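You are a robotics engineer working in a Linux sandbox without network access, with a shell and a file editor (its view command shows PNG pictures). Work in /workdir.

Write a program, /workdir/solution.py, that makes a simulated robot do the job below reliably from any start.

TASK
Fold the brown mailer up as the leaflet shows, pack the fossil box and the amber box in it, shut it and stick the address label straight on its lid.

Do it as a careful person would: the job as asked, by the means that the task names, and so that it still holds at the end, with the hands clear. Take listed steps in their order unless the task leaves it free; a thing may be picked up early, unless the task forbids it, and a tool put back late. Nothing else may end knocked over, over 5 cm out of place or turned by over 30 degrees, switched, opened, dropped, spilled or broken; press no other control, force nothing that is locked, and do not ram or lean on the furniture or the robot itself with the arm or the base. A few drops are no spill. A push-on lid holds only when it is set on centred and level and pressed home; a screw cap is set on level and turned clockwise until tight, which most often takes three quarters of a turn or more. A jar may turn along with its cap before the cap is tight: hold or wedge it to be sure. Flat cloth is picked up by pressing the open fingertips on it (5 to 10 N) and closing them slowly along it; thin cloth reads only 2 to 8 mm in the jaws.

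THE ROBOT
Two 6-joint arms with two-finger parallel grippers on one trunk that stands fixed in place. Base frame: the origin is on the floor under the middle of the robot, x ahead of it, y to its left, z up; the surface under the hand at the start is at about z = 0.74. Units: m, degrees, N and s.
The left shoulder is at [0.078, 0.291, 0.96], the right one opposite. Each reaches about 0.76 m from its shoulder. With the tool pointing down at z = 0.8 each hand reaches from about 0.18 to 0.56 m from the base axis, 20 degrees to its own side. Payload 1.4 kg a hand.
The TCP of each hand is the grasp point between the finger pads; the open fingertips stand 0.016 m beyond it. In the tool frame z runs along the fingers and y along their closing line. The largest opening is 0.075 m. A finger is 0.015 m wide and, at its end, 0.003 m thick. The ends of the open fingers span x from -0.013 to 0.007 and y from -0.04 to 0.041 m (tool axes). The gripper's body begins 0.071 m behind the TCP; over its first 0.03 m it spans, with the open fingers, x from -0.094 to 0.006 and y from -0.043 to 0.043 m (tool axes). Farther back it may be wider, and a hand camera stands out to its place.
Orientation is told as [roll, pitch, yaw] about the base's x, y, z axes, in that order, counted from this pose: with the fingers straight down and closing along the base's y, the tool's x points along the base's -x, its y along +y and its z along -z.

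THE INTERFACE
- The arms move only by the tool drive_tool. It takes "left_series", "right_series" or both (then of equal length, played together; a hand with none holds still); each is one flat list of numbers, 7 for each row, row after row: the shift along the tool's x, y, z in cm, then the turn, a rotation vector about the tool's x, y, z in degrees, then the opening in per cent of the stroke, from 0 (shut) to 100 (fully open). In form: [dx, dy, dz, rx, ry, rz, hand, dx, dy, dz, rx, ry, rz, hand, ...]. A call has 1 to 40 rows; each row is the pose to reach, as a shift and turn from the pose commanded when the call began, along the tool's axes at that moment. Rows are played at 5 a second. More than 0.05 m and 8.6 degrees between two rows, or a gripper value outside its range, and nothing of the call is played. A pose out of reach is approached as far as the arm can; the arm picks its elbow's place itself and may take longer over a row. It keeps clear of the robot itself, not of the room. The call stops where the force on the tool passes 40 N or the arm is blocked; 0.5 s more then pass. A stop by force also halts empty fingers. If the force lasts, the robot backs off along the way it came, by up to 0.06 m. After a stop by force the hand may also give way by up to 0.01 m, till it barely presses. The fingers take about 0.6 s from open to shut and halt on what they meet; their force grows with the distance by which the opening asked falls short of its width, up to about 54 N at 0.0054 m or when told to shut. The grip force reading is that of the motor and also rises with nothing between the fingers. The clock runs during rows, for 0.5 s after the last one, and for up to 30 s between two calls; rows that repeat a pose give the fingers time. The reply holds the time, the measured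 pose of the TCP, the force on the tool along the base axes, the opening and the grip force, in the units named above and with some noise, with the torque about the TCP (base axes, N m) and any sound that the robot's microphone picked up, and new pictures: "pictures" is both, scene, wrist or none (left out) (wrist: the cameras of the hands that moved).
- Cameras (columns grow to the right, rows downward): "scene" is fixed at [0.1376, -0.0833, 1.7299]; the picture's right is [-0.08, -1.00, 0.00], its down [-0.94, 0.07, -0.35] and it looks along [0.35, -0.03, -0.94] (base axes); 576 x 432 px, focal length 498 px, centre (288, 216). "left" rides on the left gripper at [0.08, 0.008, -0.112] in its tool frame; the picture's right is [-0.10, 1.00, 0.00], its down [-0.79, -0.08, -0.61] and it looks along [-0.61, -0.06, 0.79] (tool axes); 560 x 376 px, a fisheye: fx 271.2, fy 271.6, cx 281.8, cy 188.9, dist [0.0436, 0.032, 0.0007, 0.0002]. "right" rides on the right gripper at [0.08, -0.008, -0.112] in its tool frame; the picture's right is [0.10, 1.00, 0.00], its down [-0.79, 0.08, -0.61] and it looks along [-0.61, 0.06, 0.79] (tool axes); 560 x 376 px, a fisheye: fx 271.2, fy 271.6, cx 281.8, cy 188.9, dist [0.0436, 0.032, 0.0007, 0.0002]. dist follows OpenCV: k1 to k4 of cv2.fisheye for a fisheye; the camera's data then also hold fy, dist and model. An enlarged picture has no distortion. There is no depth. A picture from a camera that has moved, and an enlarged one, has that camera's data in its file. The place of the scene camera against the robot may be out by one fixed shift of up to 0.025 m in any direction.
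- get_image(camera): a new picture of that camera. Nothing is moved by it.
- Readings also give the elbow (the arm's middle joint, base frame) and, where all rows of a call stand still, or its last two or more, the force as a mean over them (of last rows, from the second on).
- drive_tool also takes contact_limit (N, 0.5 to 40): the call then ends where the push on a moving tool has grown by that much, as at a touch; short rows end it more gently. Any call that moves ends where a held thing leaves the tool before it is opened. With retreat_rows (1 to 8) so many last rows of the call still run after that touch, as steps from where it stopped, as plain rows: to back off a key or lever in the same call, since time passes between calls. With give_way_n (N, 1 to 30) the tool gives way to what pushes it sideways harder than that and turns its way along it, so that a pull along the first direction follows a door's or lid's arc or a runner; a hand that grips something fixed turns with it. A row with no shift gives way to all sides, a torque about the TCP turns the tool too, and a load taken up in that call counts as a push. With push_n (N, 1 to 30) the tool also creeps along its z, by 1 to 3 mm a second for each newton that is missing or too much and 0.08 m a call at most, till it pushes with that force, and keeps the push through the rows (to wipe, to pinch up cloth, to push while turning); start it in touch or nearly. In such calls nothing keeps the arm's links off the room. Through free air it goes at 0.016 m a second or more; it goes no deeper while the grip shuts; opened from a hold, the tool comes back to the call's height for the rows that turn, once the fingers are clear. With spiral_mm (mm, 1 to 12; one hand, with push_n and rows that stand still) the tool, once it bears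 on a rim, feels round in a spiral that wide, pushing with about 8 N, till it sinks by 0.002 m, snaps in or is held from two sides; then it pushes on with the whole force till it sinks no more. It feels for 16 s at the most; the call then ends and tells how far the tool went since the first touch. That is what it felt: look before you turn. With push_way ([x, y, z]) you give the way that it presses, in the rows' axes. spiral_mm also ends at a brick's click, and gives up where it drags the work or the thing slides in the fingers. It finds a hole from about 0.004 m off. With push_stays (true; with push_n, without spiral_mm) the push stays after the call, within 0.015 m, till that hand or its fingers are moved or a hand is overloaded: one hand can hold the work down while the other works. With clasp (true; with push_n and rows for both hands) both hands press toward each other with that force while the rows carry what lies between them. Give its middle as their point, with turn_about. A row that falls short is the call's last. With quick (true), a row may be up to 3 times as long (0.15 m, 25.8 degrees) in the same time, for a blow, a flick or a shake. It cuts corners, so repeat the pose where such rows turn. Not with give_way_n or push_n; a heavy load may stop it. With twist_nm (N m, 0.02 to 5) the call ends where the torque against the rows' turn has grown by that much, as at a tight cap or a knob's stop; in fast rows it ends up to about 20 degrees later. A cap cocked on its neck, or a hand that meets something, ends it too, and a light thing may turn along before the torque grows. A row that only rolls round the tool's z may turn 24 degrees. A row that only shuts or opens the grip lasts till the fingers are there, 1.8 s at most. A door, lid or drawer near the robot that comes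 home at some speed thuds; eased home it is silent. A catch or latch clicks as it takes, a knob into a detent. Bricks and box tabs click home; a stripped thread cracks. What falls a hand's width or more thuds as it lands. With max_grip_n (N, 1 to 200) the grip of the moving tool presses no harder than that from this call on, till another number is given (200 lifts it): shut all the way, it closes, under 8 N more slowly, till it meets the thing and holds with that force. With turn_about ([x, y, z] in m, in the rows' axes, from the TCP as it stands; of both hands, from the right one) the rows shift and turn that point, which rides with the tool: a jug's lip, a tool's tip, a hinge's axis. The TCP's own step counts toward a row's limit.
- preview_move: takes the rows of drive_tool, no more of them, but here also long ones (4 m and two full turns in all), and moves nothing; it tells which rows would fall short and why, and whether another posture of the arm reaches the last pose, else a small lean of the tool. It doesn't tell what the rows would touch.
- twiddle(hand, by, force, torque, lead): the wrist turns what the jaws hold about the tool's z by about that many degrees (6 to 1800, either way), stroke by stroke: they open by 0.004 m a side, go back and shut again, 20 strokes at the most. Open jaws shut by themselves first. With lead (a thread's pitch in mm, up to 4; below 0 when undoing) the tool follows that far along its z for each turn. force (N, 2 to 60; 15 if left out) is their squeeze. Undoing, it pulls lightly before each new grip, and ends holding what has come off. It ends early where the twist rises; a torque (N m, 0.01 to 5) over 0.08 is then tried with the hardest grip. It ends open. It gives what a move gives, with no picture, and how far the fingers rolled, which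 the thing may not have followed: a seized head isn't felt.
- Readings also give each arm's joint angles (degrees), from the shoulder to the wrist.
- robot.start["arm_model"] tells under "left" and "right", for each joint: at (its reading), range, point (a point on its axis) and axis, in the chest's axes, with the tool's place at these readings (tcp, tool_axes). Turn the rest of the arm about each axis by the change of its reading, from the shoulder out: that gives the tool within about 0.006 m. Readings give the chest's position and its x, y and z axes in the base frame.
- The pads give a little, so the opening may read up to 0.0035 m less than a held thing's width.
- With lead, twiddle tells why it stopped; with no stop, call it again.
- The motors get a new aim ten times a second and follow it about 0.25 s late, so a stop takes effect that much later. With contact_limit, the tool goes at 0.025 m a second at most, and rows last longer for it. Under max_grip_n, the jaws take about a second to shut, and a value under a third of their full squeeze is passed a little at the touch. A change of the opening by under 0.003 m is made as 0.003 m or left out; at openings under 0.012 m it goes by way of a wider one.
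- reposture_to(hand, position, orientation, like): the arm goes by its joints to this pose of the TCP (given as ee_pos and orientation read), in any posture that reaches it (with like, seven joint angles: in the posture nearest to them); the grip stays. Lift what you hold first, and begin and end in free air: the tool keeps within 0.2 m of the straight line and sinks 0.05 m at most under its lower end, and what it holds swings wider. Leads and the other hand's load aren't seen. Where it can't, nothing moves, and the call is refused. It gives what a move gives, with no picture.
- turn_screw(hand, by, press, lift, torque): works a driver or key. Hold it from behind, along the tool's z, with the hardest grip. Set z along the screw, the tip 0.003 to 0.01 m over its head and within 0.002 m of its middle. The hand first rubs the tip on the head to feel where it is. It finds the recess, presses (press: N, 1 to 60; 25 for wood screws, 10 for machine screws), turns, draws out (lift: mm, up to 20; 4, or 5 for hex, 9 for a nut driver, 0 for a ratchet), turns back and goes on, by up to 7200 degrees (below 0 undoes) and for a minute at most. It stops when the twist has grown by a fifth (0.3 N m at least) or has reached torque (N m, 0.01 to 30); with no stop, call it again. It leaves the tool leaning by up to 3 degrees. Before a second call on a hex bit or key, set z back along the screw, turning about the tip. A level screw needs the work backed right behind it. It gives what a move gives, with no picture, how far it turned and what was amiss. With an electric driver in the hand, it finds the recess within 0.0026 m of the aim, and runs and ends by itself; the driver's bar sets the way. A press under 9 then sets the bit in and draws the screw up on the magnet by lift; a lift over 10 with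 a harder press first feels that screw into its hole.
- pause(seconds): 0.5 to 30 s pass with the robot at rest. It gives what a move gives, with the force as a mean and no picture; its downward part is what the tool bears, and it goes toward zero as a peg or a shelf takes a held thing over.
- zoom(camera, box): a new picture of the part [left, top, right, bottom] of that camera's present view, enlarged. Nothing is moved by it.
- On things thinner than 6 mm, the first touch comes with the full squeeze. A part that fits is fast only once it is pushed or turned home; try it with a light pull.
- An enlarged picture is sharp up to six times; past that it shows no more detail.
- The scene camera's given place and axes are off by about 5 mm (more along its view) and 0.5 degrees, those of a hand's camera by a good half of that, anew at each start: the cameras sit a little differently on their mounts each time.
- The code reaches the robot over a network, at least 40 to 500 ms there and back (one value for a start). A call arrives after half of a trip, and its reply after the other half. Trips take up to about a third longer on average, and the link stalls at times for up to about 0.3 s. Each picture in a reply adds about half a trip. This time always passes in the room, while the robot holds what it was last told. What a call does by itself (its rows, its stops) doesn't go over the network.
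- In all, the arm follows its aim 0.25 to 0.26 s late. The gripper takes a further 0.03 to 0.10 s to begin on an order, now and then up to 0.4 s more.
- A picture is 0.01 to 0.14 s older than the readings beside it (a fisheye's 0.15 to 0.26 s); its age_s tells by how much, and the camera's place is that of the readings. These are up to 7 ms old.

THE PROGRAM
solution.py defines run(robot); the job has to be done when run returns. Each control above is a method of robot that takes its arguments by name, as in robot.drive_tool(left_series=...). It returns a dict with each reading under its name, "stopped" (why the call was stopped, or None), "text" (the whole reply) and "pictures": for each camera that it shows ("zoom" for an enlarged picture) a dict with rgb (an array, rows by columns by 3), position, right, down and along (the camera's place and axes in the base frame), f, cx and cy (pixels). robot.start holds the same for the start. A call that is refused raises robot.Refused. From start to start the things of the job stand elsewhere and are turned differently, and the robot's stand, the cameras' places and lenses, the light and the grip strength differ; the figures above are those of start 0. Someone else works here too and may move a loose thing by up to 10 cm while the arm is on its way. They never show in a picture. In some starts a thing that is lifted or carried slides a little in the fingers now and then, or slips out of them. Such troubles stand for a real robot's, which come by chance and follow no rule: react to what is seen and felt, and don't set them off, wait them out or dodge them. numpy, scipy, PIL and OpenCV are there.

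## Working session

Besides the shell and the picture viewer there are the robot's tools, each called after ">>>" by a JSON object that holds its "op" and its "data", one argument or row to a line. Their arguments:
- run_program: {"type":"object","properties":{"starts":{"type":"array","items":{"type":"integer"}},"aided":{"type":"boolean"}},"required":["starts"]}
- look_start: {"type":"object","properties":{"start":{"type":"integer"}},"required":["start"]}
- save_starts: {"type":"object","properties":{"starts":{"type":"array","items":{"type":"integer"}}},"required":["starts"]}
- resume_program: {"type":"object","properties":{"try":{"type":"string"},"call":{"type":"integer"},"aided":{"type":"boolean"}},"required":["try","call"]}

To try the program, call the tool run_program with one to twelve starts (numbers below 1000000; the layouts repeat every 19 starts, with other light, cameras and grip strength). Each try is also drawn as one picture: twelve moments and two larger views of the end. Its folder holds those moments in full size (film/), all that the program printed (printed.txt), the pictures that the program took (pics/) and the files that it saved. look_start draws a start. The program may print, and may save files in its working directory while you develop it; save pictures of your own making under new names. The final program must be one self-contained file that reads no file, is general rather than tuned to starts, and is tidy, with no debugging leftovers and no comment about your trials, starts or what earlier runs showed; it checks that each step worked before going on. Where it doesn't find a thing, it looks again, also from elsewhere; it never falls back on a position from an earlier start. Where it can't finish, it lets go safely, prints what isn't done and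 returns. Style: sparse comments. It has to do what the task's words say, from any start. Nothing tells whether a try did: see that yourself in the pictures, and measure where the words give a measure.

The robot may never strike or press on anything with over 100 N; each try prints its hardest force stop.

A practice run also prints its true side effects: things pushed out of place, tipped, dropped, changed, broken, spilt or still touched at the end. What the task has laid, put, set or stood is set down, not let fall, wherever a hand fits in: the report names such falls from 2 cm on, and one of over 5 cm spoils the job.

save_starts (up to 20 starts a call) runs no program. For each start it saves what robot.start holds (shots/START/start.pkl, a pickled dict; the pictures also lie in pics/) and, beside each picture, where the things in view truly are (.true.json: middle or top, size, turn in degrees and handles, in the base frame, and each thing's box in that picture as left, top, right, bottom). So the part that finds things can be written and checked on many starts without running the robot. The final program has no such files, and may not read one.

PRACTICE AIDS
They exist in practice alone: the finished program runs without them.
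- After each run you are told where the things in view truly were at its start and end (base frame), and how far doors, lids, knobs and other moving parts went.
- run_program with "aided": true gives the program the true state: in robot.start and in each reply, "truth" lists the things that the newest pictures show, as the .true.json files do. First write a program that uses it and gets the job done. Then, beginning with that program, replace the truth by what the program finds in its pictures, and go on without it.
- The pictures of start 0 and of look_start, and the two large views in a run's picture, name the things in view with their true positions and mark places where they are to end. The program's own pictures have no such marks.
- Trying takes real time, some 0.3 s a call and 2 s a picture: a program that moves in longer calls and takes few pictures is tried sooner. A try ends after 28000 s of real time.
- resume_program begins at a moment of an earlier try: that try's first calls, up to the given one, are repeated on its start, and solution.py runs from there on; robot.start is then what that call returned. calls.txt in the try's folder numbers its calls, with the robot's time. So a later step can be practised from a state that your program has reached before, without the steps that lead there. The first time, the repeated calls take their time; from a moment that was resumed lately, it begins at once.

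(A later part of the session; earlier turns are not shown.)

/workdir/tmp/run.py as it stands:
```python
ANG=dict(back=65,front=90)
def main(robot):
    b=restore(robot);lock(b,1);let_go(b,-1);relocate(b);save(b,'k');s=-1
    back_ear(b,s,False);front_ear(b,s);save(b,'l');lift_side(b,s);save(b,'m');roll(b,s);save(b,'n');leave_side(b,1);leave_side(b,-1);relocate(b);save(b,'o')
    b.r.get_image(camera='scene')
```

View /workdir/tmp/a.png

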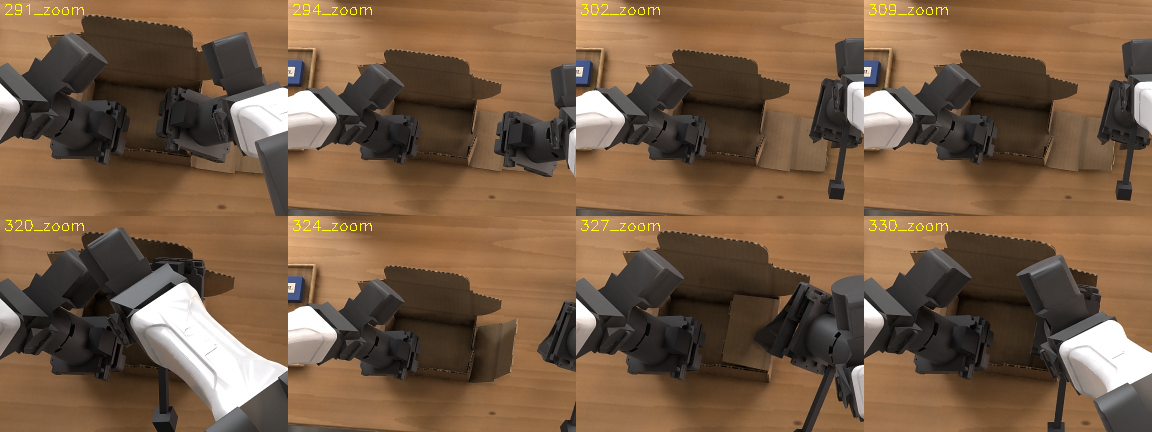

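```bash
cd /workdir; ls; wc -l *.py tmp/run.py; cat mk.sh; cat show.sh
```

```text
core.py
dev.py
dry.py
exp.py
kin.py
last.sh
lib0.py
lib1.py
lib2.py
lib3.py
log.txt
mk.sh
mont.py
pics
runs
shots
show.sh
solution.py
start0
tmp
vis.py
   182 core.py
    26 dev.py
    71 dry.py
   202 exp.py
    34 kin.py
    30 lib0.py
    94 lib1.py
    94 lib2.py
   106 lib3.py
    15 mont.py
   625 solution.py
   209 vis.py
     5 tmp/run.py
  1693 total
# mk.sh [run number, checkpoint tag]
cat vis.py core.py exp.py dev.py tmp/run.py > solution.py
if [ -n "$1" ]; then echo "CK='$(base64 -w0 runs/$1_*/ck_$2.pkl)'" >> solution.py; grep "CHECKPOINT $2 " runs/$1_*/log.txt; fi
# show.sh pattern ncols scale nlast
d=$(ls -d runs/* | tail -1); echo $d; cat $d/log.txt
python3 mont.py tmp/a.png ${2:-4} ${3:-.5} $(ls $d/pics/*$1.png | grep -v /000_ | tail -${4:-12})
```

```bash
cd /workdir; cat core.py
```

```text
import pickle,re
DUMP=True
np.set_printoptions(precision=1,suppress=True,linewidth=200)
norm=np.linalg.norm
UP=np.array([0,0,1.])
R0=np.diag([-1.,1,-1])
def Rx(a): return Rv([rad(a),0,0])
def Ry(a): return Rv([0,rad(a),0])
def ori(yaw,pitch=0,roll=0): return Rz(yaw)@Rx(roll)@Ry(-pitch)@R0
JI=[0,1,3,4,5,6]
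STIFF=np.array([80,80,80,10,10,10.])
FLEX=rad([.06,.05,.07,.5,.3,.2]);PLAY=rad([-.19,-.05,-.05,0,-.1,-.1]);QMID=np.array([0,.7,1.5,.7,1.57,0])
class Kin:
    def __init__(s,m):
        chest=np.array([0,0,960.])
        s.at=rad(m['at'])[JI]; s.lim=rad(m['range'])[JI]
        s.pt=np.array(m['point'])[JI]*1000+chest; s.ax=unit(np.array(m['axis'])[JI])
        U,_,V=np.linalg.svd(np.array(m['tool_axes']).T); s.T=frame(U@V,np.array(m['tcp'])*1000+chest)
    def fk(s,q):
        R=np.eye(3);t=np.zeros(3);P=[];A=[]
        for pt,ax,Ri in zip(s.pt,s.ax,Rv(s.ax*(q-s.at)[:,None])):
            P.append(R@pt+t);A.append(R@ax);t=t+R@(pt-Ri@pt);R=R@Ri
        return frame(R,t)@s.T,np.array(P),np.array(A)
    def ik(s,T,q):
        q=q.copy()
        for it in range(60):
            T0,P,A=s.fk(q);J=np.vstack([np.cross(A,T0[:3,3]-P).T,A.T*200])
            e=np.r_[T[:3,3]-T0[:3,3],rv(T[:3,:3]@T0[:3,:3].T)*200]
            if np.abs(e).max()<.01:break
            d=np.linalg.solve(J.T@J+10*np.eye(6),J.T@e); q=np.clip(q+d*min(1,.4/np.abs(d).max()),*s.lim.T);q[2]=max(q[2],.3)
        return q,norm(e)<.5 and np.minimum(q-s.lim[:,0],s.lim[:,1]-q).min()>.02 and q[2]>rad(32)
    def loads(s,q,p,F):
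        T,P,A=s.fk(q);g=np.zeros(6)
        for m,c,k in((1.2,(P[1]+P[2])/2,2),(1,(P[2]+P[3])/2,3),(.45,P[3]*.3+P[4]*.7,4),(.4,P[5],5),(.7,app(T,[-40,0,-90]),6)):
            g[:k]-=np.cross(A[:k],c-P[:k])[:,2]*m*.0098
        return g,np.cross(A,p-P)@F/1000
def tipoff(g,side): return np.array([-2,side*g/2,16.])
class P:
    def __init__(s,p,R,g=0,side=0,F=(0,0,0)): s.p=np.array(p,float);s.R=R;s.g=g;s.side=side;s.F=np.array(F,float)
    def T(s): return frame(s.R,s.p-s.R@tipoff(s.g,s.side))
    def moved(s,M): return P(app(M,s.p),M[:3,:3]@s.R,s.g,s.side,M[:3,:3]@s.F)
    def on(s,side): return P(app(s.T(),tipoff(s.g,side)),s.R,s.g,side,s.F)
    def to(s,o,t): return P(s.p+(o.p-s.p)*t,s.R@Rv(rv(s.R.T@o.R)*t),s.g+(o.g-s.g)*t,o.side,s.F+(o.F-s.F)*t)
    def but(s,d=0,**k): return P(**{'p':s.p+d,'R':s.R,'g':s.g,'side':s.side,'F':s.F,**k})
    def having(s,**ang): s.ang=ang;return s
ARM_SIGMA=np.r_[rad([1.8]*6),rad([.8]*6),FLEX*.7,rad([.3,.25,.25,.4,.35,.35]),[.7]*3,[1.]*3]
class Arm:
    def __init__(s,h,r,x):
        s.h=h;s.K=Kin(r['arm_model'][h]);s.x=x;s.dir=np.zeros(6);s.goal=P([0,0,0],R0);s.read(r)
        s.cmd=s.Tr;s.tau=np.zeros(6);s.qt=s.q;s.q_look=s.q;s.here();s.lag=np.tile(rad([.28,.85,.65,.55,.45,.45]),(2,1))
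        s.mount=inv(s.Tr)@Cam(r['pictures'][h]).T;s.mount[:3,3]=[80,8 if h=='left' else -8,-112]
    def read(s,r):
        h=s.h;s.Tr=frame(Rot.from_euler('xyz',r[h+'_orientation'],degrees=True).as_matrix()@R0,np.array(r[h+'_ee_pos'])*1000)
        s.w=r[h+'_gripper_width']*1000;s.q=s.K.ik(s.Tr,rad(r[h+'_joint angles'])[JI])[0];s.F=np.array(r[h+'_force'])
    def slip(s,q):
        g,t=s.K.loads(q,s.goal.p,s.goal.F);B=np.hstack([np.diag(v) for v in(np.ones(6),q-QMID,g-t,np.ones(6))])
        return B@s.x[:24]+FLEX*(g-t)+PLAY*s.dir,B,t
    def pose(s): return s.K.fk(s.q+s.slip(s.q)[0])
    def here(s):
        T=s.pose()[0];w=s.goal;g=w.g if w.p.any() else min(s.w,75);s.qt=s.q+s.slip(s.q)[0]
        s.goal=P(app(T,tipoff(g,w.side)),T[:3,:3],g,w.side,w.F)
    def force(s):
        T,Pt,A=s.pose();p=app(T,tipoff(s.goal.g,s.goal.side));J=np.cross(A,p-Pt)
        return s.goal.F+np.linalg.solve(J.T@(J/STIFF[:,None])/1000,s.goal.p-p)
    def camera(s):
        T,Pt,A=s.pose();tip=frame(p=[0,0,16]);C=T@tip@twist(s.x[24:])@inv(tip)@s.mount;R=T[:3,:3]
        return C,np.c_[screws(A,Pt,C)@s.slip(s.q)[1],shifts(R.T,C),screws(R.T,app(T,[0,0,16]),C)/200]
    def aim(s,w):
        q,ok=s.K.ik(w.T(),s.qt);s.goal=w;t=s.slip(q)[2]
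        s.dir=np.clip(s.dir+(q-s.qt+.15*(t-s.tau)/STIFF)/rad(.1),-1,1);s.qt=q;s.tau=t
        d,_,t=s.slip(q-s.slip(q)[0]);s.qd=q-d
        return s.K.fk(s.qd+s.dir*np.where(s.dir>0,*s.lag)+t/STIFF)[0],ok
def screws(A,Pt,C): return np.vstack([(np.cross(A,C[:3,3]-Pt)@C[:3,:3]).T,(A@C[:3,:3]).T*200])
def shifts(A,C): return np.vstack([(A@C[:3,:3]).T,np.zeros((3,len(A)))])
TRUE_NAMES={'front wall':'front','back wall':'back','lid':'lid','tuck flap':'tuck',**{f'{a} {b}':c+a[0].upper() for a in('left','right') for b,c in(('front ear','earF'),('back ear','earB'),('lid wing','wing'),('outer wall','outer'),('wall top','top'),('inner wall','inner'))}}
class B:
    def __init__(s,robot):
        s.r=robot; s.last=robot.start; s.log=open('log.txt','w')
        s.x=np.zeros(85);s.P=np.diag(np.r_[1,1,rad(.5),[14]*3,[1.7]*3,ARM_SIGMA,ARM_SIGMA,[.3]*16]**2)
        s.A={h:Arm(h,s.last,s.x[k:k+30]) for h,k in(('left',9),('right',39))}
        s.sc=Cam(s.last['pictures']['scene']); s.T={}; s.truth(s.last); s.locate()
    def locate(s): m=s.T['brown mailer']; s.x[:3]=m['centre'][0]*1000,m['centre'][1]*1000,rad(m['yaw']+90)
    @property
    def M(s): return frame(Rv(UP*s.x[2]),[*s.x[:2],740])
    def p(s,*a): print(*a,file=s.log,flush=True)
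    def truth(s,r):
        t=r.get('truth',[]); t=t['things'] if isinstance(t,dict) else t
        s.now={x['name']:x for x in t}; s.T.update(s.now)
    def angles(s):
        m=s.now.get('brown mailer',{})
        s.p('   t',s.last['clock'],m.get('centre'),m.get('yaw',-90)+90,m.get('tilt'),' '.join(f"{TRUE_NAMES.get(k[13:],k[13:])}={x['now']:.0f}" for k,x in sorted(s.now.items()) if abs(x.get('now',0))>.9))
    def zoom(s,Pt=(0,0,30),w=200):
        u=s.sc.px(app(inv(s.sc.T)@s.M,Pt)); u=np.clip(u,[w/2,w*3/8],[576-w/2,432-w*3/8])
        r=s.r.zoom(camera='scene',box=[float(u[0]-w/2),float(u[1]-w*3/8),float(u[0]+w/2),float(u[1]+w*3/8)]); s.truth(r); s.angles(); return r
    def measure(s):
        s.survey()
    def pic(s,c):
        r=s.r.get_image(camera=c); s.truth(r); s.angles(); return r
    def tip(s,h): a=s.A[h]; return app(inv(s.M)@a.pose()[0],tipoff(a.w,a.goal.side))
    def tips(s,h):
        a=s.A[h];c=Cam(s.r.zoom(camera=h,box=[175,70,390,285])['pictures']['zoom'])
        a.mount[:3,3],e,sc=camera_place(c,a.mount,a.w);s.p('mount',h,a.mount[:3,3],round(e,2),sc)
    @property
    def ang(s): return dict(zip(HINGES,s.x[69:]))
    def expect(s,sd,**ang):
        for name,a in ang.items():k=69+HINGES.index(name);s.x[k]=a;s.P[k]=0;s.P[:,k]=0;s.P[k,k]=sd**2
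    def fix(s,**ang):s.expect(.2,**ang);s.fixed=getattr(s,'fixed',set())|set(ang)
    def fit(s,c,C,J,tag,loose):
        J[:6,:2]=shifts(np.eye(3)[:2],C);J[:6,2:3]=screws(UP[None],s.M[:3,3],C);J[6:,69:]=np.eye(16);free=np.array([n not in getattr(s,'fixed',()) for n in HINGES]);s.P[69:,69:]+=np.diag(free*.3)
        spread=lambda:J@s.P@J.T+np.eye(22)*.25;S=spread()+np.diag(np.r_[[25]*6,2*free]);C0=inv(C)@s.M;y0=np.r_[np.zeros(6),s.x[69:]]
        y,H,n=fit_mailer(c,C0,y0,S)
        if DUMP:pickle.dump((c.raw,C0,y0,S,y,s.truths()),open(f'fit_{s.r.n:03d}.pkl','wb'))
        if n<15:s.p('look failed',tag);return
        pull=(H+inv(S))@(y-y0)
        for k in range(8):
            S=spread();dy=np.linalg.solve(H+inv(S),pull)
            if dy[:6]@inv(S[:6,:6])@dy[:6]<9:break
            s.P+=np.diag(loose**2)*1.6**k
        G=s.P@J.T@inv(S);s.x+=G@dy;s.P-=G@(S-inv(H+inv(S)))@G.T;tag+='!'*k
        t=s.truths();m=s.now.get('brown mailer')
        s.p('look',tag,s.r.n,'n',n,'M',s.x[:2],np.degrees(s.x[2:3]),m and(m['centre'][:2],m['yaw']+90),' '.join(f"{k}={a:.0f}"+(f'({t[k]:.0f})' if k in t else '') for k,a in s.ang.items() if max(abs(a),abs(t.get(k,0)))>2.5))
    def truths(s): return {TRUE_NAMES[k[13:]]:x['now'] for k,x in s.now.items() if k[13:] in TRUE_NAMES and 'now' in x}
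    def look(s,h,quiet=False):
        a=s.A[h];k=9+30*(h=='right');r=s.r.get_image(camera=h);s.truth(r);old=s.tip(h);loose=np.zeros(85);loose[k:k+30]=ARM_SIGMA*np.repeat([.05,.1,.2,.7,.3],6)
        C,Ja=a.camera();J=np.zeros((22,85));J[:6,k:k+30]=-Ja;s.fit(Cam(r['pictures'][h]),C,J,h,loose)
        s.p('    moved',s.tip(h)-old)
    def survey(s,w=260):
        u=np.clip(s.sc.px(app(inv(s.sc.T@twist(s.x[3:9]))@s.M,(40,0,30))),[w/2,w*3/8],[576-w/2,432-w*3/8])
        r=s.r.zoom(camera='scene',box=[float(v) for v in(*(u-[w/2,w*3/8]),*(u+[w/2,w*3/8]))]);s.truth(r);c=Cam(r['pictures']['zoom'])
        fix=inv(c.T)@s.sc.T;C=s.sc.T@twist(s.x[3:9])@inv(fix);J=np.zeros((22,85))
        J[:6,3:9]=-np.hstack([shifts(s.sc.T[:3,:3].T,C),screws(s.sc.T[:3,:3].T,s.sc.T[:3,3],C)/200]);s.fit(c,C,J,'scene',np.r_[1.5,1.5,rad(.7),np.zeros(82)])
    def play(s,rows,**kw):
        while all(rows.values()):
            a={h+'_series':[float(x) for T,g in R[:40] for D in[inv(s.A[h].cmd)@T] for x in(*D[:3,3]/10,*np.degrees(rv(D[:3,:3])),np.clip(g/.75,0,100))] for h,R in rows.items()}
            s.last=s.r.drive_tool(**a,**kw);why=s.last['stopped']
            for A in s.A.values():A.read(s.last)
            ex=[l for l in s.last['text'].split('\n') if not l.startswith(('left_','right_','clock','chest','left joints','right joints','truth','stops so far'))]
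            if ex: s.p('   TEXT',str(ex)[:300])
            if why and 'left the tool' in s.last['text']:
                k=int(re.search(r'row (\d+)',s.last['text'])[1])-1
                for h,R in rows.items():
                    A=s.A[h];A.cmd=A.Tr;D=inv(A.Tr)@R[k][0];rows[h]=[(A.Tr@frame(Rv(rv(D[:3,:3])*t),D[:3,3]*t),R[k][1]) for t in(1/3,2/3)]+R[k:]
            elif why or 'out of reach' in s.last['text']:
                for h in rows:s.p('STOP',h,s.tip(h),'want',s.A[h].goal.moved(inv(s.M)).p,s.last[h+'_force'],s.last[h+'_moment'],s.last[h+'_joint angles'],s.last[h+'_elbow'])
                raise RuntimeError(str(ex))
            else:
                for h,R in rows.items():s.A[h].cmd=R[:40][-1][0];rows[h]=R[40:]
    def go(s,step=30,hold=0,left=None,right=None,tag='',free=False,quiet=False,**kw):
        T={h:[w.moved(s.M) for w in(t if isinstance(t,list) else [t])] for h,t in(('left',left),('right',right)) if t is not None}
        rows={h:[] for h in T}; cur={h:s.A[h].goal for h in T};q0={h:s.A[h].qt for h in T};K=len(next(iter(T.values())))
        for k in range(K):
            n=1
            for h in T:
                w=T[h][k];c=cur[h]=cur[h].on(w.side)
                n=max(n,norm(w.p-c.p)/step,np.degrees(norm(rv(c.R.T@w.R)))/5.5,norm(w.F-c.F)/2.5,norm(w.T()[:3,3]-c.T()[:3,3])/32)
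            n=int(np.ceil(n));ts=np.r_[1:n,[n-.35,n-.1] if k==K-1 and step>10 else [],n]/n
            for h in T: rows[h]+=[cur[h].to(T[h][k],t) for t in ts]; cur[h]=T[h][k]
        for h in T:
            rows[h]+=rows[h][-1:]*hold;A=s.A[h];k=27+30*(h=='right')
            d=np.exp(-norm(A.K.ik(rows[h][-1].T(),A.qt)[0]-A.qt)/.6)
            s.x[k:k+6]*=d;s.P[k:k+6]*=d;s.P[:,k:k+6]*=d;s.P[k:k+6,k:k+6]+=np.diag(ARM_SIGMA[18:24]**2)*(1-d*d)
        for h in T:
            for i,w in enumerate(rows[h]):
                cmd,ok=s.A[h].aim(w);rows[h][i]=cmd,w.g
                if not ok:raise RuntimeError(('IK',h,tag,w.moved(inv(s.M)).p,np.degrees(s.A[h].qt)))
        s.play(rows,**kw)
        for h in T:
            A=s.A[h];Mi=inv(s.M);w=A.goal.moved(Mi)
            if free:
                for i,sg in enumerate((1,-1)):A.lag[i]+=np.where(A.dir==sg,(A.qd-A.q)*sg*free,0)
            if not quiet:s.p(tag,h[0],'t',s.last['clock'],'want',w.p,'err',s.tip(h)-w.p,'rot',np.degrees(Mi[:3,:3]@rv(A.pose()[0][:3,:3]@A.goal.R.T)),'F',Mi[:3,:3]@A.force(),'w',round(A.w,1))
        if 'pictures' in kw: s.truth(s.last); s.angles()
        return s.last
    def force(s,h): return s.M[:3,:3].T@s.A[h].force()
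    def track(s,h,path,extra=(0,0,0),cap=6,gain=.8,quiet=False,**kw):
        extra=np.array(extra,float)
        for w in path:
            u=w.F/max(norm(w.F),1e-6);extra=extra-u*(u@extra);extra*=min(1,cap/max(norm(extra),1e-6))
            s.go(**{h:w.but(F=w.F+extra)},step=8,quiet=True,**kw)
            extra=extra+gain*(s.force(h)-w.F-extra)
            if not quiet:s.p('   ',w.p,'err',s.tip(h)-w.p,'F',s.force(h))
        return extra
```

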